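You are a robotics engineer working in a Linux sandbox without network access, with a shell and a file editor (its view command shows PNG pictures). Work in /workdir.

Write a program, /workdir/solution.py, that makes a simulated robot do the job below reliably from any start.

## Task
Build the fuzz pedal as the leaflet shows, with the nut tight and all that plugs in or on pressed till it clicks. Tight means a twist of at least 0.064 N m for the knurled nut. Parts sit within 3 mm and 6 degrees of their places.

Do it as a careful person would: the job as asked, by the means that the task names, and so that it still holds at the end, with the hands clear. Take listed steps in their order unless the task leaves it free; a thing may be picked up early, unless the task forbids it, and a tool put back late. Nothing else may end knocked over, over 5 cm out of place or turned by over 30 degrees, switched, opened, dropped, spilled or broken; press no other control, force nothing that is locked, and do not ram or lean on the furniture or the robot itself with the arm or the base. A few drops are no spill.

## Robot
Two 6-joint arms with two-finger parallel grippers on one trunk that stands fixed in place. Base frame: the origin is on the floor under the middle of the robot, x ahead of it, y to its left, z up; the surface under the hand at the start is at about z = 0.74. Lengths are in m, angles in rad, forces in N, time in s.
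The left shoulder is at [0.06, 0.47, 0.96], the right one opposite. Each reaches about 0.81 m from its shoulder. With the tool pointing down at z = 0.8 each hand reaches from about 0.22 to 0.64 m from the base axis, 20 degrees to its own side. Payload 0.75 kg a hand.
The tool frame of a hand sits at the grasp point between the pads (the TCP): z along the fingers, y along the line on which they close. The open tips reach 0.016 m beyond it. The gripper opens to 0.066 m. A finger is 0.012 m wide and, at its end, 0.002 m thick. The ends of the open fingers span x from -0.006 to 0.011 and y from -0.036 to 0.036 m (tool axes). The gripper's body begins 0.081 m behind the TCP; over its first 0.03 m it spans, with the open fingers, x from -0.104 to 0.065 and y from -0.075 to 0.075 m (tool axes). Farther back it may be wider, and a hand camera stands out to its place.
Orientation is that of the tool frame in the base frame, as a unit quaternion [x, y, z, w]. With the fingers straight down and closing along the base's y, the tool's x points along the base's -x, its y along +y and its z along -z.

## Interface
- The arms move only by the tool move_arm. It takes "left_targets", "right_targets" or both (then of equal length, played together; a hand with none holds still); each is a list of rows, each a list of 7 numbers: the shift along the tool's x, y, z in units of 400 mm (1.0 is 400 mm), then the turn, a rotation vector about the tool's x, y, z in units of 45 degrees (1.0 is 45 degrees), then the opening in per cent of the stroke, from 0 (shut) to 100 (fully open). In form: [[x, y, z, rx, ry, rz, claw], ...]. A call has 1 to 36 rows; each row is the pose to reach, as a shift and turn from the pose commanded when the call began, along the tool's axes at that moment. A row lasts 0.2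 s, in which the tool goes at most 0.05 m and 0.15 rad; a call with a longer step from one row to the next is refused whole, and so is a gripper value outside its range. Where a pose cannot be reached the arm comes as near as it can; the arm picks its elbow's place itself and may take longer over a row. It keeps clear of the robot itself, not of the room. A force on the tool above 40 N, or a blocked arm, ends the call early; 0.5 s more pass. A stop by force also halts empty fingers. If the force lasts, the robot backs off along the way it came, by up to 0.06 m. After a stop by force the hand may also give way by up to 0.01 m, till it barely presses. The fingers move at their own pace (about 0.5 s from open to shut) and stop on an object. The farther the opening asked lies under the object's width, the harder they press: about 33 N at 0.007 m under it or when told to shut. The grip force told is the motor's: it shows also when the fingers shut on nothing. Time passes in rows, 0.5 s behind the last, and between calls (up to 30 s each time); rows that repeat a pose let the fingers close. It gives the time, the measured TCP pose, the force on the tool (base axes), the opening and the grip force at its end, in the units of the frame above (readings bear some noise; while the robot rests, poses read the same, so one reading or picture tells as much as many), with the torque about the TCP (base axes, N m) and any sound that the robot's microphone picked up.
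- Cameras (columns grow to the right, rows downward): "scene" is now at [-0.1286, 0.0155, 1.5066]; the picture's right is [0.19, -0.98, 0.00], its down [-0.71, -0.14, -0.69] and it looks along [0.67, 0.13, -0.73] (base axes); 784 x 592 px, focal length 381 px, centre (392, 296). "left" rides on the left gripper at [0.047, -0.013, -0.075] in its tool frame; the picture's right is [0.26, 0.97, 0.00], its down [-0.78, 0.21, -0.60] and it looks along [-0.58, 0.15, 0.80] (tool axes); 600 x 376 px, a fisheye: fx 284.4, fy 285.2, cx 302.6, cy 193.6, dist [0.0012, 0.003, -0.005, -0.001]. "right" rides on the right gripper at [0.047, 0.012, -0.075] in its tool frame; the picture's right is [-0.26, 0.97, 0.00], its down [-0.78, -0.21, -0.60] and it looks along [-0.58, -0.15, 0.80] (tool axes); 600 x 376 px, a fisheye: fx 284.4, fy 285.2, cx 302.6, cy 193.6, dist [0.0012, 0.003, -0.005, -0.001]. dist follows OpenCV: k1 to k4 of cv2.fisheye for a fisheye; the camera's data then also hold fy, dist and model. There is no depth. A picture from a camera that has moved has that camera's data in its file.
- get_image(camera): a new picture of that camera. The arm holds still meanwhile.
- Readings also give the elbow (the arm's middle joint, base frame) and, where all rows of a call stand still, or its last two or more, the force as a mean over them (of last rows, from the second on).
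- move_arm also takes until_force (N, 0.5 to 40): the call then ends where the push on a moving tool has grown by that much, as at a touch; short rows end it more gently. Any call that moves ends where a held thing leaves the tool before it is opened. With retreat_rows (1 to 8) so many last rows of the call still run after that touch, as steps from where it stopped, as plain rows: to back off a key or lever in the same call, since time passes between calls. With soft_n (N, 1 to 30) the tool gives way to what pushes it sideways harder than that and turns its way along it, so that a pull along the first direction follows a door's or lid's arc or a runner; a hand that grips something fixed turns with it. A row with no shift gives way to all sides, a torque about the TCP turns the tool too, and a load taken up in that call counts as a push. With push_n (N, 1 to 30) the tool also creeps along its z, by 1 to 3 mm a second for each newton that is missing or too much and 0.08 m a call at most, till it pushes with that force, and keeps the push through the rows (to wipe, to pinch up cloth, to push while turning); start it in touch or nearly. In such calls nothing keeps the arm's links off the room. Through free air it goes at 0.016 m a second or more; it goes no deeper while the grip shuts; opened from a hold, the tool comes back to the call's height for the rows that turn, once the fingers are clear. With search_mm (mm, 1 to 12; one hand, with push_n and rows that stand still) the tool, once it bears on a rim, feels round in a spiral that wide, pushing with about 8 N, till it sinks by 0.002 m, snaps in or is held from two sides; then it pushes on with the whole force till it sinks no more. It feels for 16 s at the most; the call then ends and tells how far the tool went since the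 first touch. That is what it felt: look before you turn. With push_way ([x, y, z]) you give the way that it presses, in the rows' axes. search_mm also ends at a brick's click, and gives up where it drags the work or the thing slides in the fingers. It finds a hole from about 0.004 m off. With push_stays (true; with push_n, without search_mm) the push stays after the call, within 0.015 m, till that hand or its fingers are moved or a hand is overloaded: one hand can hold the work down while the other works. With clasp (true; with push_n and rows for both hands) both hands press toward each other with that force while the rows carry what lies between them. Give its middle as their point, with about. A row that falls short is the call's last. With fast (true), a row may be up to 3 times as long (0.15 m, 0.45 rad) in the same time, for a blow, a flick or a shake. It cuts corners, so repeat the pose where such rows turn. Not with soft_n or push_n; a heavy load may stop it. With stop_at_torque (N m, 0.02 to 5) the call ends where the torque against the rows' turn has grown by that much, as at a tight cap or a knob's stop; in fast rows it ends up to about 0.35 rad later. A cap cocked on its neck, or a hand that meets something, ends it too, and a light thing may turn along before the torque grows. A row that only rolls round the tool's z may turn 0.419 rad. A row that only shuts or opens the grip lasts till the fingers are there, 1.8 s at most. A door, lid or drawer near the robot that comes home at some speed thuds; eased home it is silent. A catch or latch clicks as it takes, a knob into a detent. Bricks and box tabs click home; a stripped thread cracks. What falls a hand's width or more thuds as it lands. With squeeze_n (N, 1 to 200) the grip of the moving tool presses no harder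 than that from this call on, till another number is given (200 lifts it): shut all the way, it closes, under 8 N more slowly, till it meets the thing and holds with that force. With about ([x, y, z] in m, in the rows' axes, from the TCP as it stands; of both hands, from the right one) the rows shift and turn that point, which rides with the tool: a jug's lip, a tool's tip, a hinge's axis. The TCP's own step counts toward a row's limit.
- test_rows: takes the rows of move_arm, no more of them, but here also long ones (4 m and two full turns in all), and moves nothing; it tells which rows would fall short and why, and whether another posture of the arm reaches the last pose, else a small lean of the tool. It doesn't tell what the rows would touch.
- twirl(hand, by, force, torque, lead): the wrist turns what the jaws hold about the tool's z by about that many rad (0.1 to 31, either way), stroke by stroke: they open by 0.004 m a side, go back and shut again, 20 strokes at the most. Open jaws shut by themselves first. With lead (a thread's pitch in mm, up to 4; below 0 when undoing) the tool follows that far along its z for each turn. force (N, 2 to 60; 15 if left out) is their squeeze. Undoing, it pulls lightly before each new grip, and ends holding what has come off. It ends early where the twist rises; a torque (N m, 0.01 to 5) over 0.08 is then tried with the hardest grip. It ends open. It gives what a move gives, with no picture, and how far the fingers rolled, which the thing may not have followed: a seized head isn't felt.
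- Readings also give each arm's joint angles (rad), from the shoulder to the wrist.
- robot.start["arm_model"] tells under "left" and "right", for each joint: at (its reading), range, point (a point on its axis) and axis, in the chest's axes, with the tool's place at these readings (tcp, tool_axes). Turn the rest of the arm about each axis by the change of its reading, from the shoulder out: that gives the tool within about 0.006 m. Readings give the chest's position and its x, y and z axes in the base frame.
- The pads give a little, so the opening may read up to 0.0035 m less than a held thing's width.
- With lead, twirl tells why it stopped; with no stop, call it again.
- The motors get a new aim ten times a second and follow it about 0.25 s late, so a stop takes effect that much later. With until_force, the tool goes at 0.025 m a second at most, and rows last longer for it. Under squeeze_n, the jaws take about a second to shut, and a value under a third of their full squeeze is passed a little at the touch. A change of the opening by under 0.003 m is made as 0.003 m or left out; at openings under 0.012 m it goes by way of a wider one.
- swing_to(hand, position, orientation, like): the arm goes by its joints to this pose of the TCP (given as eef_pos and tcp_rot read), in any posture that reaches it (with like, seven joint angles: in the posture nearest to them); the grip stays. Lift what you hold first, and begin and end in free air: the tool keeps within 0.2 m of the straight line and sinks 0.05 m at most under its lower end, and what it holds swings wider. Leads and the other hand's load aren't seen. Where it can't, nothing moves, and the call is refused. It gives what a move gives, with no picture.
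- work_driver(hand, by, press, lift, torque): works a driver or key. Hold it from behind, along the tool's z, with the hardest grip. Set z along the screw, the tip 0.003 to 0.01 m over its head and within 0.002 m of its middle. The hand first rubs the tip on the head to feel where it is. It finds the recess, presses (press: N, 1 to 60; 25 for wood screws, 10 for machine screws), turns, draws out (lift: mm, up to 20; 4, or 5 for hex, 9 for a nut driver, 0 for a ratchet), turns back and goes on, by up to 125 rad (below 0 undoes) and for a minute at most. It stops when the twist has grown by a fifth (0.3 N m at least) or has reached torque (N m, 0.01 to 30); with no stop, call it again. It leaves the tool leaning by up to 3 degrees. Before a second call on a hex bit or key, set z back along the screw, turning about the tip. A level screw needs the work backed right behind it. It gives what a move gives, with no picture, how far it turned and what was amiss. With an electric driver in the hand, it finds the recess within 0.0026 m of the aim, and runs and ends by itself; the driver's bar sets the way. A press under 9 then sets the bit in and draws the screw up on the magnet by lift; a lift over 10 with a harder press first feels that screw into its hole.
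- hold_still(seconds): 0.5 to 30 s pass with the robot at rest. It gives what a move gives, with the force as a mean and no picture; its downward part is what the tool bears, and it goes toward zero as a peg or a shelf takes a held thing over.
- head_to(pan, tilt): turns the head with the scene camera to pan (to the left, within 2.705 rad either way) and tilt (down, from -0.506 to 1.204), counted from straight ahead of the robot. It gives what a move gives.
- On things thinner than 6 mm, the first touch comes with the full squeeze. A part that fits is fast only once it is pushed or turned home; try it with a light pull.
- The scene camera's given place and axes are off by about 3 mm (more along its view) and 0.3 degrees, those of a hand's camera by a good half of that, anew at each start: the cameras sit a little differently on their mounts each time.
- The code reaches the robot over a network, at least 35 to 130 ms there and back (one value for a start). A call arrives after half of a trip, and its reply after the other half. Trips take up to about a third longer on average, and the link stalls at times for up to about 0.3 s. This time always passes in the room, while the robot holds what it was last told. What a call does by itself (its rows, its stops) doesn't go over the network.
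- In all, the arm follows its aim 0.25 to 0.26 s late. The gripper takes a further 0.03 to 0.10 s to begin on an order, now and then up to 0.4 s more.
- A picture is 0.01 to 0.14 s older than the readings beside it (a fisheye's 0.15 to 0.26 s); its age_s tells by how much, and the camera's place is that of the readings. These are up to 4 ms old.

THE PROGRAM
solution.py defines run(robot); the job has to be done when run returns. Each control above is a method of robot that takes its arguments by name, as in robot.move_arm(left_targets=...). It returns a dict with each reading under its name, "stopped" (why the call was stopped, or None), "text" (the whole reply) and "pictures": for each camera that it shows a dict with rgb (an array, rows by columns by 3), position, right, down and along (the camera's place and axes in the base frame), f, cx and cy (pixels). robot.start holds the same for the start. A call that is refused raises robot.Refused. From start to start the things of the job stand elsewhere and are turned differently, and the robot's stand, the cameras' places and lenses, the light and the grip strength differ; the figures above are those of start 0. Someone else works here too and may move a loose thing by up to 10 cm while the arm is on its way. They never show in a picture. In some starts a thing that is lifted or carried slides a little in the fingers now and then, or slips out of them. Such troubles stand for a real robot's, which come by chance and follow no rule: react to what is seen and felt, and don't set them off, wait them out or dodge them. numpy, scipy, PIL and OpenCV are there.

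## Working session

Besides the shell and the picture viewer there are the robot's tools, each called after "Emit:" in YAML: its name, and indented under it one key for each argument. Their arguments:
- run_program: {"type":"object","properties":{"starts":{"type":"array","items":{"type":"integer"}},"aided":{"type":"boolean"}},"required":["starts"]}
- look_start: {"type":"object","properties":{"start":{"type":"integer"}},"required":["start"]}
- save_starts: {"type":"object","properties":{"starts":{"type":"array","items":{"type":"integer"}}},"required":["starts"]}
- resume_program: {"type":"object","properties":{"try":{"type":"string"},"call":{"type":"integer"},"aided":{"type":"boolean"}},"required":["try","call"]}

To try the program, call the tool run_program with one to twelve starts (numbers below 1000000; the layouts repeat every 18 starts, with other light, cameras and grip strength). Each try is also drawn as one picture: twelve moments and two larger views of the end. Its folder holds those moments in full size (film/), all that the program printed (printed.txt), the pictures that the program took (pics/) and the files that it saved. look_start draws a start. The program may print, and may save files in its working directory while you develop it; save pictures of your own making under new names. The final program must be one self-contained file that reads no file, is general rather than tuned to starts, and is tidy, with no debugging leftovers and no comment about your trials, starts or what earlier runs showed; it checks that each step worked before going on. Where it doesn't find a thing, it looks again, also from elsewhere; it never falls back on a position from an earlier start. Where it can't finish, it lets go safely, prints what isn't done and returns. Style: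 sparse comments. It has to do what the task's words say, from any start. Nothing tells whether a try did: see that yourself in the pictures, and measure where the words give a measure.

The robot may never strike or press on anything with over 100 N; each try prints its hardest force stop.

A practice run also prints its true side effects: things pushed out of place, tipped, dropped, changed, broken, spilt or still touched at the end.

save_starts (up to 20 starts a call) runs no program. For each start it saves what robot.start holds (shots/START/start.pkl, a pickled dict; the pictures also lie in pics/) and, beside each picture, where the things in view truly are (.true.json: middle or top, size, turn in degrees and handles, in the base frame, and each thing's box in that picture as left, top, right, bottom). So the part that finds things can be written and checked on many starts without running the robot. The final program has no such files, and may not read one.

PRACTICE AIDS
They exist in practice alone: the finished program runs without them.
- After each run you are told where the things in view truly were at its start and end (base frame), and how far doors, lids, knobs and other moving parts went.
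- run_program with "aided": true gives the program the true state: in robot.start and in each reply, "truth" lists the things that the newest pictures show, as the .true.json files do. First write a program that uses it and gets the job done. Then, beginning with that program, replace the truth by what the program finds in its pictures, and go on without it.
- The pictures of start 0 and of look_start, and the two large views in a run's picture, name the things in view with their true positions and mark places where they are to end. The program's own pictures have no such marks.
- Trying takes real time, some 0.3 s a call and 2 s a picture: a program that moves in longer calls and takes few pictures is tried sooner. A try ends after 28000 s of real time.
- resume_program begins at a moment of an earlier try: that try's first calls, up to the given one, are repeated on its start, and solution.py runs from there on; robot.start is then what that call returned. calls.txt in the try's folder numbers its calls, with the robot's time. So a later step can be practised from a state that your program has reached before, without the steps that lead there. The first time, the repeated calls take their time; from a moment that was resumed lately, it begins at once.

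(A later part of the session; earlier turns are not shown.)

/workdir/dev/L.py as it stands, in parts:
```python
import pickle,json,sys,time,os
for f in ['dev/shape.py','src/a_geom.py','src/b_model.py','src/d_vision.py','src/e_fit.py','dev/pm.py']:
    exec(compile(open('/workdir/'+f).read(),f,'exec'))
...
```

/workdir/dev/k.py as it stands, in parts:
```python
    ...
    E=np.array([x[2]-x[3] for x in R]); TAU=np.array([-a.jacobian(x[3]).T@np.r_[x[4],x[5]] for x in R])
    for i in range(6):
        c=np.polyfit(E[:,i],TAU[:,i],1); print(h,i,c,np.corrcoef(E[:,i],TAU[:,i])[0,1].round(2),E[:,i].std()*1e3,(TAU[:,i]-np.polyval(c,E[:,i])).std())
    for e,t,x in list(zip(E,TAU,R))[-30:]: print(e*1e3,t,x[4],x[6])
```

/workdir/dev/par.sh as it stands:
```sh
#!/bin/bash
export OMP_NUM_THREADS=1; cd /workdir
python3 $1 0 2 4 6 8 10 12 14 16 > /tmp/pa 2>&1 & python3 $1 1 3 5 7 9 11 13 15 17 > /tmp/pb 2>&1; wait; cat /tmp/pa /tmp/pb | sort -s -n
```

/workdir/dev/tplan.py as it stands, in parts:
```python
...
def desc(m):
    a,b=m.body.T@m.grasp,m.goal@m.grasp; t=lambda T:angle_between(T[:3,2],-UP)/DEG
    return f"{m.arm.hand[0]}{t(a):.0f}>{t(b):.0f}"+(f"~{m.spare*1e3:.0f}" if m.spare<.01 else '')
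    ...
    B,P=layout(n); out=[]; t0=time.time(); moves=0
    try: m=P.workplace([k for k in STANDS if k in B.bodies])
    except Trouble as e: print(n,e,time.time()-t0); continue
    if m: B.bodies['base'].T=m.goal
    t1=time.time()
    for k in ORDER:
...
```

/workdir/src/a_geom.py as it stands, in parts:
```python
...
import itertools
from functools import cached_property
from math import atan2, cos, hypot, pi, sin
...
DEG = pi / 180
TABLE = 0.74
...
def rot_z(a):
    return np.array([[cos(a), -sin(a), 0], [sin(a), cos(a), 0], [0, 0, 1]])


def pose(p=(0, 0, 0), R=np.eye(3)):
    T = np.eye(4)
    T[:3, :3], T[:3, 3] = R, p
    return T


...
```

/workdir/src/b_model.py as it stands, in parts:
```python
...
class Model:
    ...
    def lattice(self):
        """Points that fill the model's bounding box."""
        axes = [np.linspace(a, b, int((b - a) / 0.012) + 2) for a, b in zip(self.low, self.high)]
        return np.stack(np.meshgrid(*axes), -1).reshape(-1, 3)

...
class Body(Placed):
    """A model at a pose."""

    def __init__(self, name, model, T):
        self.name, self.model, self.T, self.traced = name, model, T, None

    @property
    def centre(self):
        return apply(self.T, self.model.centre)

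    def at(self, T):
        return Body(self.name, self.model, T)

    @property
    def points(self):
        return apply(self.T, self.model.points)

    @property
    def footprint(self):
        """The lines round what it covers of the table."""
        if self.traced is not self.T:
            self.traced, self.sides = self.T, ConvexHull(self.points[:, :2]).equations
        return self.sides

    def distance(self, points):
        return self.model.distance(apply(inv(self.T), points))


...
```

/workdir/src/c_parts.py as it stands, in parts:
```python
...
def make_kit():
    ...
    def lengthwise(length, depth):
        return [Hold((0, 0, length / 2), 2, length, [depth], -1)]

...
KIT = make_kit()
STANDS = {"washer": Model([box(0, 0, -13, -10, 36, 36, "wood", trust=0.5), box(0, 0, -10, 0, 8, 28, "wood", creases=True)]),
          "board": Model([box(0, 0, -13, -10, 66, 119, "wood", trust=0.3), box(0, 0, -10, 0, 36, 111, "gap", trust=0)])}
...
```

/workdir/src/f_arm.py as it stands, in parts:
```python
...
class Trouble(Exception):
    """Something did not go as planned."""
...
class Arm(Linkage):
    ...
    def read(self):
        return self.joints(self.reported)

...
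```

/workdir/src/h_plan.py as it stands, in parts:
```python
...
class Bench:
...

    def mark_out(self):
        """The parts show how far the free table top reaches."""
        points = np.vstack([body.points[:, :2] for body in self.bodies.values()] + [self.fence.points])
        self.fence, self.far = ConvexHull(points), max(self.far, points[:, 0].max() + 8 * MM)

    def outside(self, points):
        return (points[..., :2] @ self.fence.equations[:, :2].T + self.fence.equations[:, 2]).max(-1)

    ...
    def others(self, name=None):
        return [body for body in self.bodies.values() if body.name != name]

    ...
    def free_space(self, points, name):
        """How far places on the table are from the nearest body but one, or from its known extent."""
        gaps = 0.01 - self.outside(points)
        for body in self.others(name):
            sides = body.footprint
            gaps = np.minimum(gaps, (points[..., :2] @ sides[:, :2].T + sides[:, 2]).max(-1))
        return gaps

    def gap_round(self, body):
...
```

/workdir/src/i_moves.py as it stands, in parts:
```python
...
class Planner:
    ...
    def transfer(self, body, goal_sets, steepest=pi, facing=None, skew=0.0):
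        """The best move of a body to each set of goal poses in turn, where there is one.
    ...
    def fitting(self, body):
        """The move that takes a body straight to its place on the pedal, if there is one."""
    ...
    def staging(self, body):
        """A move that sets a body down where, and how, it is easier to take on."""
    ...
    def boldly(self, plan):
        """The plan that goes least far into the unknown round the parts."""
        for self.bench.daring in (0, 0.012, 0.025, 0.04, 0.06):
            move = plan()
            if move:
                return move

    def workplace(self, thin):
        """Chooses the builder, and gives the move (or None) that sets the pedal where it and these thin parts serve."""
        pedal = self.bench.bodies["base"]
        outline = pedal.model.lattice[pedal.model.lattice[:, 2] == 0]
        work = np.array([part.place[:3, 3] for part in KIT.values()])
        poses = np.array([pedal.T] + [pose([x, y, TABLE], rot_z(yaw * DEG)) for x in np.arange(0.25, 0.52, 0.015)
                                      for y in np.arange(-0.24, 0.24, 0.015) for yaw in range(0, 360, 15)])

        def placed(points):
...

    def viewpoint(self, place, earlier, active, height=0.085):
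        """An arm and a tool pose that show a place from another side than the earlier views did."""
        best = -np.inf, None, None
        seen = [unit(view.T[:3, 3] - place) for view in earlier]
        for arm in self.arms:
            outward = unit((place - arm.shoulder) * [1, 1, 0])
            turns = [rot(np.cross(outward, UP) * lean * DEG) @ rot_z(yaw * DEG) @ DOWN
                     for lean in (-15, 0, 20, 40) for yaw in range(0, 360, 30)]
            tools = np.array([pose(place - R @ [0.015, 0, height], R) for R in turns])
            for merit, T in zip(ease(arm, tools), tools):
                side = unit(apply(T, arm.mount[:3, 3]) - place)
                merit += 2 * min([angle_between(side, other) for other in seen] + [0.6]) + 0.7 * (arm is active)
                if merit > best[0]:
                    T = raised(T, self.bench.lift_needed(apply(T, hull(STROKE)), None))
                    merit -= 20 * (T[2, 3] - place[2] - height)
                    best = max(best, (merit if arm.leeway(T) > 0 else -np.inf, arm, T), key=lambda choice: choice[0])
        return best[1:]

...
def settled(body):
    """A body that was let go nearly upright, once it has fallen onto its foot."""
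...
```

```bash
cd /workdir && python3 - <<'E'
def sub(f,a,b,n=1):
    s=open(f).read(); assert a in s,(f,a); open(f,'w').write(s.replace(a,b) if n==0 else s.replace(a,b,n))
sub('src/c_parts.py','2, length, [depth], -1)]','2, length, [depth, depth - 2.5], -1)]')
sub('src/b_model.py','''    @property
    def footprint(self):
        """The lines round what it covers of the table."""
        if self.traced is not self.T:
            self.traced, self.sides = self.T, ConvexHull(self.points[:, :2]).equations
        return self.sides
''','''    def gap_to(self, points):
        """How far points lie beside what it covers of the table."""
        if self.traced is not self.T:
            self.traced, self.sides = self.T, ConvexHull(self.points[:, :2]).equations
        return (points[..., :2] @ self.sides[:, :2].T + self.sides[:, 2]).max(-1)
''')
sub('src/h_plan.py','''        gaps = 0.01 - self.outside(points)
        for body in self.others(name):
            sides = body.footprint
            gaps = np.minimum(gaps, (points[..., :2] @ sides[:, :2].T + sides[:, 2]).max(-1))
        return gaps
''','''        return np.min([0.01 - self.outside(points)] + [body.gap_to(points) for body in self.others(name)], 0)
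''')
sub('src/h_plan.py','''    def mark_out(self):''','''    @contextmanager
    def supposing(self, bodies):
        real, self.bodies = self.bodies, bodies
        try:
            yield
        finally:
            self.bodies = real

    def mark_out(self):''')
sub('src/a_geom.py','from functools','from contextlib import contextmanager\nfrom functools')
f='src/i_moves.py'
s=open(f).read()
a=s.index("    def workplace("); b=s.index("    def viewpoint")
s=s[:a]+'''    def workplace(self):
        """Chooses the builder; gives the next move toward a place for the pedal that serves, or None if it is there."""
        bodies, pedal = self.bench.bodies, self.bench.bodies["base"]
        thin = [bodies[name] for name in STANDS if name in bodies]
        loose = [body for body in bodies.values() if body.name in KIT and body.model.radius < 0.04 and body not in thin]
        fixed = {name: body for name, body in bodies.items() if body not in loose}
        poses = np.array([pedal.T] + [pose([x, y, TABLE], rot_z(yaw * DEG)) for x in np.arange(0.25, 0.52, 0.015)
                                      for y in np.arange(-0.24, 0.24, 0.015) for yaw in range(0, 360, 15)])

        def placed(points):
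            return (poses[:, :3, :3] @ points.T + poses[:, :3, 3:]).transpose(0, 2, 1)

        outlines = placed(pedal.model.lattice[pedal.model.lattice[:, 2] == 0])
        with self.bench.supposing(fixed):
            gaps = self.bench.free_space(outlines, "base").min(1)
        in_way = np.zeros((len(loose), len(poses)), bool)
        for k, body in enumerate(loose):
            gap = body.gap_to(outlines).min(1)
            in_way[k], gaps = gap < 0.008, np.where(gap < 0.008, gaps, np.minimum(gaps, gap))
        work = placed(np.array([part.place[:3, 3] for part in KIT.values()]))
        reaches = np.array([np.linalg.norm((work - arm.shoulder)[..., :2], axis=2).max(1) for arm in self.arms])
        merits = np.minimum(gaps, 0.03) / 0.015 - np.maximum(reaches - 0.54, 0) / 0.03 - np.maximum(reaches[::-1] - 0.6, 0) / 0.04
        merits -= 1.5 * in_way.sum(0)
        merits[:, 0] += 1.5
        merits[(reaches > 0.585) | (gaps < 0.006)] = -np.inf
        tried = []
        for k, i in zip(*np.unravel_index(np.argsort(-merits, axis=None), merits.shape)):
            if merits[k, i] == -np.inf or len(tried) > 60:
                break
            if any(k == j and np.abs(work[m] - work[i]).max() < 0.025 for j, m in tried):
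                continue
            tried.append((k, i))
            self.builder, there = self.arms[k], {"base": pedal.at(poses[i])}
            cleared = fixed | {body.name: body for body, out in zip(loose, in_way[:, i]) if not out}
            with self.bench.supposing(cleared | there):
                if not all(self.boldly(lambda: self.fitting(body)) for body in thin):
                    continue
            with self.bench.supposing(cleared):
                move = self.boldly(lambda: next(self.transfer(pedal, [[poses[i]]]), None)) if i else None
            if in_way[:, i].any() and (move or not i):
                with self.bench.supposing(bodies | there | {"old": Body("old", pedal.model, pedal.T)}):
                    move = self.boldly(lambda: self.staging(loose[in_way[:, i].argmax()]))
            if move or not (i or in_way[:, i].any()):
                return move
        raise Trouble("there is no room to build in")

'''+s[b:]
open(f,'w').write(s)
s=open('dev/tplan.py').read()
s=s.replace("""    try: m=P.workplace([k for k in STANDS if k in B.bodies])
    except Trouble as e: print(n,e,time.time()-t0); continue
    if m: B.bodies['base'].T=m.goal
""","""    try:
        for i in range(6):
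            m=P.workplace()
            if not m: break
            out.append(m.body.name+' '+desc(m)); B.bodies[m.body.name]=settled(m.body.at(m.goal)); moves+=1
    except Trouble as e: print(n,e,time.time()-t0,out); continue
""")
open('dev/tplan.py','w').write(s)
E
time dev/par.sh dev/tplan.py
```

```text
0 left [0.34 0.05] moves 34 6s 14s base l21>21
1 right [ 0.36 -0.07] moves 25 4s 9s
2 right [ 0.33 -0.04] moves 26 6s 6s base l7>7
3 left [0.31 0.06] moves 28 7s 11s base r14>14
4 right [ 0.34 -0.01] moves 27 5s 6s base r7>8
5 left [0.33 0.06] moves 27 5s 6s base l7>7
6 right [ 0.37 -0.04] moves 30 14s 10s blue knob r28>28 base r28>28
7 left [0.39 0.05] moves 28 6s 8s base r21>21
8 left [0.31 0.03] moves 26 6s 6s base r7>7
9 right [ 0.37 -0.04] moves 26 6s 6s base r7>7
10 right [ 0.36 -0.04] moves 31 5s 14s base r0>0
11 left [0.39 0.09] moves 32 6s 10s base l7>7
12 right [ 0.34 -0.06] moves 29 6s 13s base r0>0~6
13 right [ 0.39 -0.13] moves 25 451s 7s
14 right [ 0.36 -0.04] moves 28 7s 8s base r7>7
15 right [ 0.3  -0.03] moves 26 7s 7s base r0>0
16 right [ 0.36 -0.09] moves 29 7s 10s base r0>1
17 right [ 0.36 -0.09] moves 26 7s 7s base r7>7
real	9m29.975s
user	11m30.184s
sys	0m23.688s
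```

```bash
cd /workdir && ls && wc -l src/*.py dev/*.py && cat src/a_geom.py src/b_model.py
```

```text
__pycache__
cache
dev
pics
runs
shots
solution.py
src
src_old1
start0
    90 src/a_geom.py
   152 src/b_model.py
   147 src/c_parts.py
   198 src/d_vision.py
    97 src/e_fit.py
   215 src/f_arm.py
   283 src/g_find.py
    96 src/h_plan.py
   241 src/i_moves.py
   245 src/j_job.py
    20 dev/L.py
    39 dev/L2.py
    37 dev/ba.py
    17 dev/bl.py
    12 dev/bl2.py
    25 dev/cal.py
    25 dev/cal2.py
    11 dev/cam.py
    47 dev/cover.py
    12 dev/d1.py
    16 dev/d2.py
    11 dev/d3.py
    21 dev/d4.py
    15 dev/d5.py
    18 dev/d6.py
    13 dev/dbg1.py
     7 dev/dbg2.py
    23 dev/e1.py
    19 dev/e2.py
    29 dev/e3.py
    28 dev/e4.py
    25 dev/e5.py
    75 dev/e6.py
    19 dev/e7.py
     9 dev/film.py
    34 dev/fing.py
    27 dev/fr.py
    18 dev/h2.py
    40 dev/h3.py
    49 dev/h4.py
   111 dev/harness.py
     8 dev/heights.py
    17 dev/ident.py
    11 dev/k.py
    15 dev/kin.py
    27 dev/lay.py
    10 dev/mkbench.py
    13 dev/notes.py
    52 dev/pm.py
     7 dev/raw.py
    21 dev/rect.py
    34 dev/sag.py
     8 dev/shape.py
    17 dev/t1.py
    16 dev/t2.py
    14 dev/t3.py
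    39 dev/tplan.py
    17 dev/ts.py
    40 dev/ts2.py
    31 dev/tsurvey.py
    13 dev/x1.py
    21 dev/x2.py
    23 dev/x3.py
    12 dev/x4.py
    45 dev/x5.py
    28 dev/x6.py
    32 dev/x7.py
    10 dev/x8.py
    11 dev/x9.py
   111 dev/xlib.py
  3319 total
"""Builds the fuzz pedal with two arms, steering by models of the parts fitted to the camera pictures."""
import copy
import itertools
from contextlib import contextmanager
from functools import cached_property
from math import atan2, cos, hypot, pi, sin

import cv2
import numpy as np
from scipy import ndimage
from scipy.spatial import ConvexHull
from scipy.spatial.transform import Rotation

MM = 1e-3
DEG = pi / 180
TABLE = 0.74
UP = np.array([0.0, 0.0, 1.0])
HANDS = ("left", "right")


# ---------------------------------------------------------------- geometry

def unit(v):
    v = np.asarray(v, float)
    return v / (np.linalg.norm(v, axis=-1, keepdims=True) + 1e-12)


def rot(v):
    return cv2.Rodrigues(np.array(v, float))[0]


def rotvec(R):
    return Rotation.from_matrix(R).as_rotvec()


def rot_x(a):
    return np.array([[1, 0, 0], [0, cos(a), -sin(a)], [0, sin(a), cos(a)]])


def rot_y(a):
    return np.array([[cos(a), 0, sin(a)], [0, 1, 0], [-sin(a), 0, cos(a)]])


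def rot_z(a):
    return np.array([[cos(a), -sin(a), 0], [sin(a), cos(a), 0], [0, 0, 1]])


def pose(p=(0, 0, 0), R=np.eye(3)):
    T = np.eye(4)
    T[:3, :3], T[:3, 3] = R, p
    return T


def inv(T):
    return pose(-T[:3, :3].T @ T[:3, 3], T[:3, :3].T)


def apply(T, points):
    return np.asarray(points) @ T[:3, :3].T + T[:3, 3]


def nudge(T, d):
    """T shifted by d[:3] and turned by d[3:] about its own origin, in the parent's axes."""
    return pose(T[:3, 3] + d[:3], rot(d[3:]) @ T[:3, :3])


def offset(T, ref):
    """The nudge that takes ref to T."""
    return np.r_[T[:3, 3] - ref[:3, 3], rotvec(T[:3, :3] @ ref[:3, :3].T)]


def raised(T, dz):
    return nudge(T, np.array([0, 0, dz, 0, 0, 0]))


def heading(v):
    return np.arctan2(v[1], v[0])


def wrap(a):
    return (a + pi) % (2 * pi) - pi


def ramp(x, low, high):
    return np.clip((x - low) / (high - low), 0, 1)


def angle_between(a, b):
    return np.arccos(np.clip(unit(a) @ unit(b), -1, 1))


# ---------------------------------------------------------------- solid models (mm)

PALETTE = {
    "table": (130, 130, 130), "finger": (28, 26, 24), "black": (38, 38, 40), "white": (200, 197, 188),
    "steel": (140, 138, 136), "plate": (120, 118, 116), "hole": (60, 60, 60), "red": (160, 42, 36),
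    "yellow": (180, 140, 35), "blue": (47, 73, 155), "purple": (95, 55, 135), "green": (35, 140, 60),
    "board": (45, 100, 58), "gold": (165, 125, 55), "brass": (160, 115, 35), "orange": (205, 100, 40),
    "teal": (32, 85, 122), "cream": (175, 165, 140), "wood": (165, 125, 80), "gap": (110, 110, 110)}
COLOURS = list(PALETTE)


class Prism:
    """A convex solid between two polygons; trust weighs its outline in fits."""

    def __init__(self, low, high, colour, trust=1.0, creases=False, rounding=0.0):
        n = len(low)
        self.colour, self.trust, self.creases, self.rounding = colour, trust, creases, rounding * MM
        self.points = np.vstack([low, high]) * MM
        faces = [[i, (i + 1) % n, (i + 1) % n + n, i + n] for i in range(n)] + [range(n), range(n, 2 * n)]
        self.centre = self.points.mean(0)
        self.radius = np.linalg.norm(self.points - self.centre, axis=1).max()
        planes = []
        for face in faces:
            ring = self.points[list(face)]
            middle = ring.mean(0)
            normal = unit(np.cross(ring - middle, np.roll(ring, -1, 0) - middle).sum(0) / MM ** 2)
            normal *= np.sign(normal @ (middle - self.centre))
            planes.append([*normal, normal @ middle])
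        self.planes = np.array(planes)
        self.edges = np.array([e for i in range(n) for e in (
            (i, (i + 1) % n, i, n), (i + n, (i + 1) % n + n, i, n + 1), (i, i + n, i, (i - 1) % n))])

    def moved(self, T):
        low, high = np.split(apply(T, self.points) / MM, 2)
        return Prism(low, high, self.colour, self.trust, self.creases, self.rounding / MM)


def box(x, y, z0, z1, wx, wy, colour, **kw):
    ring = np.array([[-1, -1], [1, -1], [1, 1], [-1, 1]]) * [wx / 2, wy / 2] + [x, y]
    return Prism(np.c_[ring, [z0] * 4], np.c_[ring, [z1] * 4], colour, **kw)


def disc(x, y, z0, z1, width, colour, top=None, sides=20, turn=np.eye(3), **kw):
    a = np.arange(sides) * 2 * pi / sides
    ring = np.c_[np.cos(a), np.sin(a)] / (1 + np.cos(pi / sides))
    return Prism(np.c_[ring * width + [x, y], [z0] * sides] @ turn.T,
                 np.c_[ring * (top or width) + [x, y], [z1] * sides] @ turn.T, colour, **kw)


def frame(x, y, z0, z1, wx, wy, wall, rim, colour):
    """Four walls that narrow on the inside from wall to rim."""
    def side(k, width, z):
        a, b = (wy / 2, wx / 2) if k % 2 else (wx / 2, wy / 2)
        return np.array([[a, -b, z], [a, b, z], [a - width, b - width, z], [a - width, width - b, z]]) @ rot_z(k * pi / 2).T + [x, y, 0]

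    return [Prism(side(k, wall, z0), side(k, rim, z1), colour) for k in range(4)]


class Model:
    """A set of prisms, packed for ray casting and for sampling its edges."""

    def __init__(self, prisms):
        self.prisms = prisms
        first = np.cumsum([0] + [len(p.points) for p in prisms])
        self.points = np.vstack([p.points for p in prisms])
        self.edges = np.vstack([p.edges[:, :2] + k for p, k in zip(prisms, first)])
        self.normals = np.vstack([p.planes[p.edges[:, 2:], :3] for p in prisms])
        self.owner = np.concatenate([[i] * len(p.edges) for i, p in enumerate(prisms)])
        most = max(len(p.planes) for p in prisms)
        self.planes = np.array([np.resize(p.planes, (most, 4)) for p in prisms])
        self.centres = np.array([p.centre for p in prisms])
        self.radii = np.array([p.radius for p in prisms])
        self.colours = np.array([COLOURS.index(p.colour) for p in prisms])
        self.trust = np.array([p.trust for p in prisms])
        self.creases = np.array([p.creases for p in prisms])
        self.rounding = np.array([p.rounding for p in prisms])
        self.low, self.high = self.points.min(0), self.points.max(0)
        self.centre = (self.low + self.high) / 2
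        self.radius = np.linalg.norm(self.points - self.centre, axis=1).max()

    @cached_property
    def lattice(self):
        """Points that fill the model's bounding box."""
        axes = [np.linspace(a, b, int((b - a) / 0.012) + 2) for a, b in zip(self.low, self.high)]
        return np.stack(np.meshgrid(*axes), -1).reshape(-1, 3)

    def cast(self, origin, rays):
        """Depth and prism index (-1: none) of each ray's first hit."""
        depth, index = np.full(len(rays), np.inf), np.full(len(rays), -1)
        to = self.centres - origin
        ray, k = np.nonzero((to ** 2).sum(1) - np.maximum(rays @ to.T, 0) ** 2 < self.radii ** 2)
        if len(ray):
            gap = (self.planes[..., 3] - self.planes[..., :3] @ origin)[k]
            slope = np.einsum("nkj,nj->nk", self.planes[k, :, :3], rays[ray])
            t = gap / np.where(slope == 0, 1e-12, slope)
            enter, leave = np.where(slope < 0, t, 0).max(1), np.where(slope >= 0, t, np.inf).min(1)
            hit = np.nonzero(enter < leave)[0]
            hit = hit[np.argsort(-enter[hit])]
            depth[ray[hit]], index[ray[hit]] = enter[hit], k[hit]
        return depth, index

    def distance(self, points):
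        """How far each point lies outside the model; never more than it truly does."""
        return (np.einsum("kfj,nj->nkf", self.planes[..., :3], points) - self.planes[..., 3]).max(2).min(1)


class Placed:
    def shift(self, step):
        self.T = nudge(self.T, step)


class Body(Placed):
    """A model at a pose."""

    def __init__(self, name, model, T):
        self.name, self.model, self.T, self.traced = name, model, T, None

    @property
    def centre(self):
        return apply(self.T, self.model.centre)

    def at(self, T):
        return Body(self.name, self.model, T)

    @property
    def points(self):
        return apply(self.T, self.model.points)

    def gap_to(self, points):
        """How far points lie beside what it covers of the table."""
        if self.traced is not self.T:
            self.traced, self.sides = self.T, ConvexHull(self.points[:, :2]).equations
        return (points[..., :2] @ self.sides[:, :2].T + self.sides[:, 2]).max(-1)

    def distance(self, points):
        return self.model.distance(apply(inv(self.T), points))


def cast(bodies, origin, rays):
    """Depth, body index and prism index of each ray's first hit."""
    depth, which, prism = np.full(len(rays), np.inf), np.full(len(rays), -1), np.full(len(rays), -1)
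    for i, body in enumerate(bodies):
        to = body.centre - origin
        near = np.nonzero(to @ to - np.maximum(rays @ to, 0) ** 2 < body.model.radius ** 2)[0]
        if len(near):
            d, k = body.model.cast(apply(inv(body.T), origin), rays[near] @ body.T[:3, :3])
            nearer = d < depth[near]
            near = near[nearer]
            depth[near], which[near], prism[near] = d[nearer], i, k[nearer]
    return depth, which, prism
```

```bash
cd /workdir && cat src/c_parts.py src/d_vision.py
```

```text
# ---------------------------------------------------------------- the kit (mm; +y is the pedal's knob end)

SOLID = dict(creases=True, rounding=0.4)
BOARD_Y, BOARD_Z, COVER_Z = 15.5, 14.0, 5.0
SOCKETS = {"red pot": (-13.5, 38.5, 20.8, 20.8), "yellow pot": (13.5, 38.5, 20.8, 20.8),
           "blue pot": (0, 14.5, 20.8, 20.8), "white jack": (-14.5, -9.5, 22.8, 19.8),
           "black jack": (14.5, -9.5, 22.8, 19.8), "switch": (0, -37.5, 21.8, 21.8),
           "transistor 1": (-18.5, -37.5, 14.8, 14.8), "transistor 2": (18.5, -37.5, 14.8, 14.8)}
UPRIGHT, UPSIDE_DOWN = np.eye(3), rot_x(pi)


class Hold:
    """Where fingers may pinch a part: along one of its axes or any way round (None), tips by depths under centre."""

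    def __init__(self, centre, axis, width, depths, merit=0.0):
        self.centre, self.axis, self.width = np.array(centre) * MM, axis, width * MM
        self.depths, self.merit = np.array(depths) * MM, merit


class Part:
    """A kind of part: its model, its holds, its place on the base, and the ways it can lie on the table.

    area is that of its key colour in mm2; turns counts its equivalent turns about its axis (0: round);
    it meets what takes it at entry mm over its place.
    """

    def __init__(self, prisms, key, area, holds, place=(0, 0, 0), entry=0.0, yaw=0.0, turns=1, rests=(UPRIGHT,)):
        self.model, self.key, self.area, self.holds, self.turns, self.rests = Model(prisms), key, area, holds, turns, rests
        self.place, self.entry = pose(np.array(place) * MM, rot_z(yaw)), entry * MM


def base_prisms():
    posts = [(s * 20, y) for s in (-1, 1) for y in (61.1, 30, -30.2)] + [(0, 6), (0, -22)]
    return ([box(0, 0, 0, 4.7, 60, 146, "plate", trust=0), box(0, 0, 4.7, COVER_Z, 60, 146, "steel", trust=0.4),
             box(0, 0, COVER_Z, 8, 53.8, 140.2, "plate", trust=0.3)] +
            frame(0, -54.8, 8, 12.4, 52.6, 30.5, 1.8, 1.5, "black") +
            [disc(y, -x, 8, BOARD_Z, 7.2, "brass", sides=6, turn=rot_z(pi / 2)) for x, y in posts] +
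            [disc(s * 20, 30, BOARD_Z, 19.6, 3.9, "brass", top=3.4, sides=8) for s in (-1, 1)] +
            [box(25.1, -54.8 + s * 6.4, 8, 20, 0.8, 5.8, "brass", trust=0.5) for s in (-1, 1)])


def board_prisms():
    colours = {"switch": "purple", "transistor": "gold"}
    prisms = [box(0, 0, 0, 2, 52, 105, "board")]
    for name, (x, y, wx, wy) in SOCKETS.items():
        prisms += frame(x, y, 2, 5.8, wx, wy, 2.25, 1.5, colours.get(name.split()[0], name.split()[0]))
    return prisms + [disc(s * 20, 14.5, 2, 2.05, 4.8, "hole", sides=10, trust=0.5) for s in (-1, 1)]


def cover_prisms():
    holes = [(-13.5, 54, 8.6), (13.5, 54, 8.6), (0, 30, 8.6), (0, -22, 13)]
    return [box(0, 0, 0, 30, 60, 146, "orange", **SOLID)] + [disc(x, y, 30, 30.05, w, "hole") for x, y, w in holes]


def make_kit():
    def socket(name, z=BOARD_Z + 2):
        return SOCKETS[name][0], SOCKETS[name][1] + BOARD_Y, z

    def ring(z0, z1, width, colour, **kw):
        return [disc(0, 0, z0, z1, width, colour, **kw), disc(0, 0, z1, z1 + 0.05, 12.5, "gap")]

    def square(z, width, depths):
        return [Hold((0, 0, z), axis, width, depths) for axis in (0, 1)]

    def lengthwise(length, depth):
        return [Hold((0, 0, length / 2), 2, length, [depth, depth - 2.5], -1)]

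    on_side, on_face = rot_y(pi / 2), (rot_x(pi / 2), rot_x(-pi / 2))
    kit = {
        "base": Part(base_prisms(), "brass", 40,
                     [Hold((0, -3, 3.5), 0, 60, [2.5]), Hold((0, -8, 11), 1, 35.8, [2], -0.3)]),
        "battery": Part([box(-4.85, 0, 0, 17, 35.3, 26, "teal", **SOLID), box(17.65, 0, 0, 17, 9.7, 26, "cream", **SOLID)] +
                        [box(24, s * 6.4, 5.5, 11.5, 3, 6, "steel", trust=0) for s in (-1, 1)], "teal", 900,
                        [Hold((0, 0, 11), 1, 26, [6, 3.5]), Hold((1.5, 0, 8.5), 0, 48, [3], -1)],
                        (-1.5, -54.8, 8), 4.4, rests=(UPRIGHT, *on_face)),
        "board": Part(board_prisms(), "board", 3000,
                      [Hold((0, 0, 1), 0, 52, [3.5]), Hold((0, 14.5, 4.5), 1, 20.8, [2], -1)], (0, BOARD_Y, BOARD_Z), 6),
        "switch": Part([box(0, 0, 0, 15, 17, 17, "purple", **SOLID), disc(0, 0, 15, 28.5, 11.6, "steel", trust=0.3),
                        disc(0, 0, 28.5, 34.5, 7, "steel", trust=0, sides=8), disc(0, 0, 34.5, 41, 9.4, "steel", trust=0.3)],
                       "purple", 380, square(8.5, 17, [5.5, 3.3, 1.5]) + lengthwise(41, 4), socket("switch"), 3.8, turns=4,
                       rests=(rot_y(98 * DEG), UPRIGHT)),
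        "cover": Part(cover_prisms(), "orange", 9000, [Hold((0, y, 22), 0, 60, [8], -abs(y) / 40) for y in (0, -20, 20)],
                      (0, 0, COVER_Z), 22),
        "washer": Part(ring(0, 1.6, 22, "white"), "white", 240, [Hold((0, 0, 0.8), None, 22, [2])],
                       socket("switch", COVER_Z + 30), 22, turns=0),
        "nut": Part(ring(0, 8, 20.6, "black"), "black", 280, [Hold((0, 0, 4.5), None, 20.6, [3])],
                    socket("switch", COVER_Z + 31.6), 20.4, turns=0, rests=(UPRIGHT, on_side)),
        "cap": Part([disc(0, 0, 0, 12.5, 20.2, "green", **SOLID)], "green", 380, [Hold((0, 0, 7), None, 20.2, [4])],
                    socket("switch", 48), 9, turns=0, rests=(UPRIGHT, on_side))}
    for name in ("transistor 1", "transistor 2"):
        kit[name] = Part([box(0, 0, 0, 5.6, 10, 10, "gold", **SOLID), disc(0, 0, 5.6, 14, 8.8, "brass", sides=16, rounding=0.6)],
                         "gold", 150, square(5.5, 10, [4, 3]) + square(8.5, 8.8, [2]) + lengthwise(14, 3), socket(name), 3.8,
                         turns=4, rests=(rot_y(93 * DEG), UPRIGHT, UPSIDE_DOWN))
    for colour, yaw in (("white", pi), ("black", 0)):
        kit[f"{colour} jack"] = Part(
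            [box(0, 0, 0, 15, 18, 15, colour, **SOLID), disc(-7.5, 0, 9, 12.2, 7.6, "steel", turn=on_side, sides=10, trust=0.3)],
            colour, 320, [Hold((0, 0, 8), 1, 15, [5, 2.8, 1]), Hold((1.6, 0, 8), 0, 21.2, [5], -1)], socket(f"{colour} jack"), 3.8, yaw,
            rests=(UPRIGHT, rot_y(-pi / 2)))
    for colour in ("blue", "yellow", "red"):
        kit[f"{colour} pot"] = Part(
            [box(0, 0, 0, 14, 16, 16, colour, **SOLID), disc(0, 0, 14, 20, 7.2, "steel", sides=12, trust=0.3),
             disc(0, 0, 20, 34, 6.2, "steel", sides=12, trust=0.3)],
            colour, 340, square(8, 16, [5, 2.8, 0.5]) + lengthwise(34, 5), socket(f"{colour} pot"), 3.8, turns=4,
            rests=(on_side, UPRIGHT))
        kit[f"{colour} knob"] = Part([disc(0, 0, 0, 16, 18.6, colour, top=16.8, **SOLID)], colour, 340,
                                     [Hold((0, 0, 9), None, 18.2, [5, 3])], socket(f"{colour} pot", 38), 12,
                                     rests=(UPRIGHT, rot_y(93 * DEG)))
    return kit


KIT = make_kit()
STANDS = {"washer": Model([box(0, 0, -13, -10, 36, 36, "wood", trust=0.5), box(0, 0, -10, 0, 8, 28, "wood", creases=True)]),
          "board": Model([box(0, 0, -13, -10, 66, 119, "wood", trust=0.3), box(0, 0, -10, 0, 36, 111, "gap", trust=0)])}
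ON_STAND = {name: Part(KIT[name].model.prisms + stand.prisms, KIT[name].key, KIT[name].area, [], turns=KIT[name].turns or 2)
            for name, stand in STANDS.items()}


def grid(*axes):
    return np.stack(np.meshgrid(*axes), -1).reshape(-1, len(axes))


# What tells a part's turn where its outline does not: points on it, how they stand out, and the turns to try.
MARKS = {"knob": (grid([0], np.linspace(2.5, 6.5, 9), [16]) * MM, lambda look: -np.hypot(look[:, 0], look[:, 1]), 120),
         "jack": (grid([11.5], np.linspace(-5, 5, 15), [11]) * MM, lambda look: np.abs(np.diff(look[:, 2])), 2),
         "washer": (np.vstack([grid([-4, 4], np.linspace(-13, 13, 14), [-2, -5, -8]),
                               grid([-3, 0, 3], [-14, 14], [-2, -5, -8])]) * MM, lambda look: -look[:, 2], 4)}


def finger_model(s):
    def section(x0, x1, y0, y1, z):
        return np.array([[x0, s * y0, z], [x1, s * y0, z], [x1, s * y1, z], [x0, s * y1, z]])

    a = np.arange(12) * pi / 6
    knuckle = np.c_[19.5 + 10 * np.cos(a), 0 * a, -53 + 10 * np.sin(a)]
    return Model([Prism(section(-1.7, 8.2, -0.1, 1.45, 16.6), section(-23, 20.2, 5.8, 28, -43.5), "finger"),
                  Prism(knuckle + [0, s * 6, 0], knuckle + [0, s * 25, 0], "finger", trust=0),
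                  box(3, s * 17, -90, -43, 46, 22, "finger", trust=0)])


FINGERS = {s: finger_model(s) for s in (-1, 1)}
FINGERTIP = np.array([3.25, 0, 16.6]) * MM


def fingers(gap):
    return [Body(f"finger {s}", model, pose([0, s * gap / 2, 0])) for s, model in FINGERS.items()]

# ---------------------------------------------------------------- pictures and model fitting

def tint(rgb):
    """Two log colour ratios and the log brightness."""
    c = np.log(np.maximum(rgb, 0) + 8.0)
    return np.stack([c[..., 0] - c[..., 1], (c[..., 0] + c[..., 1]) / 2 - c[..., 2], c.mean(-1)], -1)


TINTS = tint(np.array(list(PALETTE.values()), float))
BARE, FINGER_COLOUR, BLACK, WHITE = (COLOURS.index(c) for c in ("table", "finger", "black", "white"))


def agreement(look, colour):
    """How well (-1 to 1) pixels of View.look go with a colour of the palette."""
    a, b, level = look[..., 0], look[..., 1], look[..., 2]
    name, (ta, tb, _) = COLOURS[colour], TINTS[colour]
    vivid = ramp(np.hypot(a, b), *((0.5, 0.8) if name == "orange" else (0.13, 0.33)))
    if name == "gap":
        return np.full_like(a, 0.4)
    if hypot(ta, tb) > 0.4:
        return 2 * vivid * np.exp(-(wrap(np.arctan2(b, a) - atan2(tb, ta)) / (17 * DEG)) ** 2) - 1
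    if name == "hole":
        return 2 * ramp(-level, 0, 0.6) - 1
    if name == "black":
        return 2 * ramp(-level, 0.1, 0.55) * (1 - vivid) - 1
    if name in ("white", "cream"):
        return 1.5 * ramp(level, -0.05, 0.25) * (1 - ramp(np.hypot(a, b), 0.3, 0.5)) - 0.5
    if name == "steel":
        return (1.6 * ramp(look[..., 3], 0.03, 0.12) - 0.6) * (1 - vivid) - 0.3 * vivid
    return 0.4 - 1.4 * vivid


class View(Placed):
    """A picture with its camera's pose T; riders are bodies given in the camera's frame."""

    def __init__(self, picture, balance=(1.0, 1.0, 1.0)):
        axes = np.array([picture[k] for k in ("right", "down", "along")], float).T
        self.T = pose(picture["position"], Rotation.from_matrix(axes).as_matrix())
        self.focal = np.array([picture["f"], picture.get("fy", picture["f"])])
        self.middle = np.array([picture["cx"], picture["cy"]]) - 0.5
        self.dist = picture.get("dist")
        self.picture, self.raw, self.balance = picture, picture["rgb"], np.float32(balance)
        self.size = np.array(self.raw.shape[1::-1])
        self.riders, self.others = [], []

    def bend(self, theta):
        k = self.dist
        return 1 + theta ** 2 * (k[0] + theta ** 2 * (k[1] + theta ** 2 * (k[2] + theta ** 2 * k[3])))

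    def project(self, points):
        x = (np.asarray(points) - self.T[:3, 3]) @ self.T[:3, :3]
        if self.dist is None:
            return self.middle + self.focal * x[..., :2] / np.maximum(x[..., 2:], 1e-3)
        r = np.hypot(x[..., 0], x[..., 1])[..., None] + 1e-12
        theta = np.minimum(np.arctan2(r, x[..., 2:]), 1.6)
        return self.middle + self.focal * x[..., :2] / r * theta * self.bend(theta)

    def rays(self, uv):
        x = (np.asarray(uv, float) - self.middle) / self.focal
        if self.dist is None:
            return unit(np.concatenate([x, np.ones_like(x[..., :1])], -1)) @ self.T[:3, :3].T
        r = theta = np.hypot(x[..., 0], x[..., 1])[..., None] + 1e-12
        for _ in range(3):
            theta = r / self.bend(theta)
        return np.concatenate([x / r * np.sin(theta), np.cos(theta)], -1) @ self.T[:3, :3].T

    def on_level(self, uv, z):
        rays = self.rays(uv)
        return self.T[:3, 3] + rays * (z - self.T[2, 3]) / np.minimum(rays[..., 2:], -1e-3)

    def inside(self, uv, margin=3):
        ok = ((uv > margin) & (uv < self.size - 1 - margin)).all(-1)
        return ok if self.dist is None else ok & (np.linalg.norm(uv - self.middle, axis=-1) < 0.97 * self.focal[0] - margin)

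    def sample(self, uv):
        uv = np.float32(uv)
        x0, y0 = np.clip(uv.reshape(-1, 2).min(0) - 3, 0, self.size - 4).astype(int)
        x1, y1 = np.maximum(uv.reshape(-1, 2).max(0) + 4, [x0 + 4, y0 + 4]).astype(int)
        return cv2.remap(np.float32(self.raw[y0:y1, x0:x1]), uv[..., 0] - np.float32(x0), uv[..., 1] - np.float32(y0),
                         cv2.INTER_CUBIC, borderMode=cv2.BORDER_REPLICATE) * self.balance

    def blockers(self):
        return [b.at(self.T @ b.T) for b in self.riders] + self.others

    @cached_property
    def clear(self):
        """The pixels that show neither the lens's rim nor the fingers."""
        uv = np.stack(np.meshgrid(np.arange(1.5, self.size[0], 4), np.arange(1.5, self.size[1], 4)), -1)
        free = cast(self.riders, np.zeros(3), self.rays(uv.reshape(-1, 2)) @ self.T[:3, :3])[1] < 0
        free = cv2.erode(np.uint8(free.reshape(uv.shape[:2]) & self.inside(uv, 0)), np.ones((3, 3), np.uint8))
        return cv2.resize(free, tuple(self.size), interpolation=cv2.INTER_NEAREST) > 0

    @cached_property
    def look(self):
        """Per pixel: two colour ratios, brightness against the table nearby, and roughness."""
        look = tint(cv2.GaussianBlur(np.float32(self.raw), (0, 0), 0.6) * self.balance)
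        level = look[::4, ::4, 2]
        grey = np.float32(self.clear[::4, ::4] & (np.hypot(look[::4, ::4, 0], look[::4, ::4, 1]) < 0.2))
        weight, spread = grey, 0.022 * self.focal[0] / max(self.T[2, 3] - TABLE, 0.12) / 4
        for _ in range(3):
            table = (cv2.GaussianBlur(level * weight, (0, 0), spread) + 5e-3) / (cv2.GaussianBlur(weight, (0, 0), spread) + 1e-3)
            weight = grey / (1 + ((level - table) / 0.15) ** 4)
        level = look[..., 2].copy()
        look[..., 2] -= cv2.resize(table, tuple(self.size))
        return np.dstack([look, cv2.GaussianBlur(np.abs(level - cv2.GaussianBlur(level, (0, 0), 2)), (0, 0), 0.8)])

    def colours_at(self, bodies, uv):
        """Depth, body index, prism index and colour index that the models predict at these pixels."""
        bodies = list(bodies) + self.blockers()
        depth, which, prism = cast(bodies, self.T[:3, 3], self.rays(uv))
        colour = np.full(len(uv), BARE)
        for i in np.unique(which[which >= 0]):
            colour[which == i] = bodies[i].model.colours[prism[which == i]]
        return depth, which, prism, colour


class Outline:
    """Points on the edges of a body that a view can see, with the colours expected on either side."""

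    def __init__(self, view, body, scene, spacing=2.5):
        self.view, self.body, model = view, body, body.model
        eye = apply(inv(body.T), view.T[:3, 3])
        facing = np.einsum("efj,ej->ef", model.normals, eye - model.points[model.edges[:, 0]]) > 0
        sharp = (model.normals[:, 0] * model.normals[:, 1]).sum(1) < 0.7
        crease = facing.all(1) & sharp & model.creases[model.owner]
        edge = np.nonzero((facing[:, 0] != facing[:, 1]) | crease)[0]
        ends = view.project(apply(body.T, model.points))[model.edges[edge]]
        length = np.minimum(np.linalg.norm(ends[:, 1] - ends[:, 0], axis=1), 500) + 1e-9
        total = np.cumsum(length)
        along = np.arange(spacing / 2, total[-1], spacing)
        k = np.searchsorted(total, along)
        edge, share = edge[k], 1 - (total[k] - along) / length[k]
        a, b = model.points[model.edges[edge]].transpose(1, 0, 2)
        points = a + (b - a) * share[:, None]
        world = apply(body.T, points)
        uv = view.project(world)
        outward = model.normals[edge].sum(1)
        grazing = unit(np.where(crease[edge, None], outward, np.cross(b - a, points - eye)))
        grazing *= np.sign((grazing * outward).sum(1))[:, None]
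        rounded = points + (model.rounding[model.owner] * sharp)[edge, None] * (grazing - outward)
        normal = unit(view.project(apply(body.T, points + (b - a) * 0.01)) - uv)[:, ::-1] * [1, -1]
        inward = view.project(apply(body.T, points + (model.centres[model.owner[edge]] - points) * 0.01)) - uv
        normal *= -np.sign((normal * inward).sum(1))[:, None]
        keep = np.nonzero(view.inside(uv))[0]
        edge, share, points, world, uv, normal = (v[keep] for v in (edge, share, rounded, world, uv, normal))
        n = len(uv)
        scene = [body] + [s for s in scene if s.name != body.name]
        depth, which, prism, colour = view.colours_at(scene, np.vstack([uv - 0.4 * normal, uv + 0.9 * normal]))
        range_ = np.linalg.norm(world - view.T[:3, 3], axis=1)
        crease = crease[edge]
        keep = (which[:n] == 0) & (prism[:n] == model.owner[edge]) & (colour[n:] != FINGER_COLOUR)
        keep &= (crease | (colour[:n] != colour[n:])) & ((depth[n:] > range_ * 0.985) | (which[n:] == 0))
        keep &= model.trust[model.owner[edge]] > 0
        self.edge, self.share, self.points, self.normal = (v[keep] for v in (edge, share, points, normal))
        self.uv = view.project(apply(body.T, self.points))
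        self.inner, self.outer = colour[:n][keep], colour[n:][keep]
        self.trust = model.trust[model.owner[self.edge]] * np.where(crease[keep], 0.5, 1.0)

    def responses(self, reach, shift=0.0):
        """Offsets along the normals, the gradient there, and how well it fits the expected change of colour."""
        t = np.arange(-reach - 1.5, reach + 1.6, 0.5)
        line = (self.uv + shift)[:, None] + t[:, None] * self.normal[:, None]
        side = self.normal[:, None, ::-1] * [0.8, -0.8]
        rgb = self.view.sample(np.vstack([line - side, line, line + side])).reshape(3, *line.shape[:2], 3).mean(0)
        gradient = np.linalg.norm(rgb[:, 4:-2] - rgb[:, 2:-4], axis=-1)
        level = rgb.mean(-1)
        strength = gradient / (20 + (level[:, 6:] + level[:, :-6]) / 2)
        look = tint(rgb) * [1, 1, 0.3]
        change = look[:, :-6] - look[:, 6:]
        expected = (TINTS[self.inner] - TINTS[self.outer]) * [1, 1, 0.3]
        agree = np.einsum("ntc,nc->nt", change, unit(expected)) / (np.linalg.norm(change, axis=-1) + 0.03)
        coloured = np.linalg.norm(expected[:, :2], axis=1) > 0.3
        dark = (self.inner == BLACK) != (self.outer == BLACK)
        floor = np.where(coloured, 0.0, np.where(dark, 0.3, 0.8))[:, None]
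        return t[3:-3], gradient, np.clip(1.4 * agree, floor, 1) * strength ** 2 / (strength ** 2 + 0.1 ** 2)

    def match(self, reach):
        """For each point the offset of the picture's edge, and the match's quality."""
        t, gradient, score = self.responses(reach + 0.5)
        peak = (gradient[:, 1:-1] >= gradient[:, :-2]) & (gradient[:, 1:-1] > gradient[:, 2:])
        merit = peak * score[:, 1:-1] * np.exp(-(t[1:-1] / reach) ** 2) * gradient[:, 1:-1] ** 0.5
        i, k = np.arange(len(merit)), merit.argmax(1) + 1
        a, b, c = gradient[i, k - 1], gradient[i, k], gradient[i, k + 1]
        self.miss = t[k] + np.clip(0.25 * (a - c) / np.minimum(a - 2 * b + c, -1e-6), -0.25, 0.25)
        self.quality = score[i, k] * (merit.max(1) > 0)

    def support(self):
        """The share of the outline that the picture confirms."""
        return (self.trust * self.quality * np.exp(-(self.miss / 0.9) ** 2)).sum() / (self.trust.sum() + 1e-9)

    def slopes(self):
        """World points, and how far each edge point moves along its normal per metre in the world."""
        world = apply(self.body.T, self.points)
        uv = self.view.project(world)
        moved = self.view.project(world[:, None] + np.eye(3) * 1e-5) - uv[:, None]
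        return world, np.einsum("nkc,nc->nk", moved, self.normal) / 1e-5, ((uv - self.uv) * self.normal).sum(1)
```

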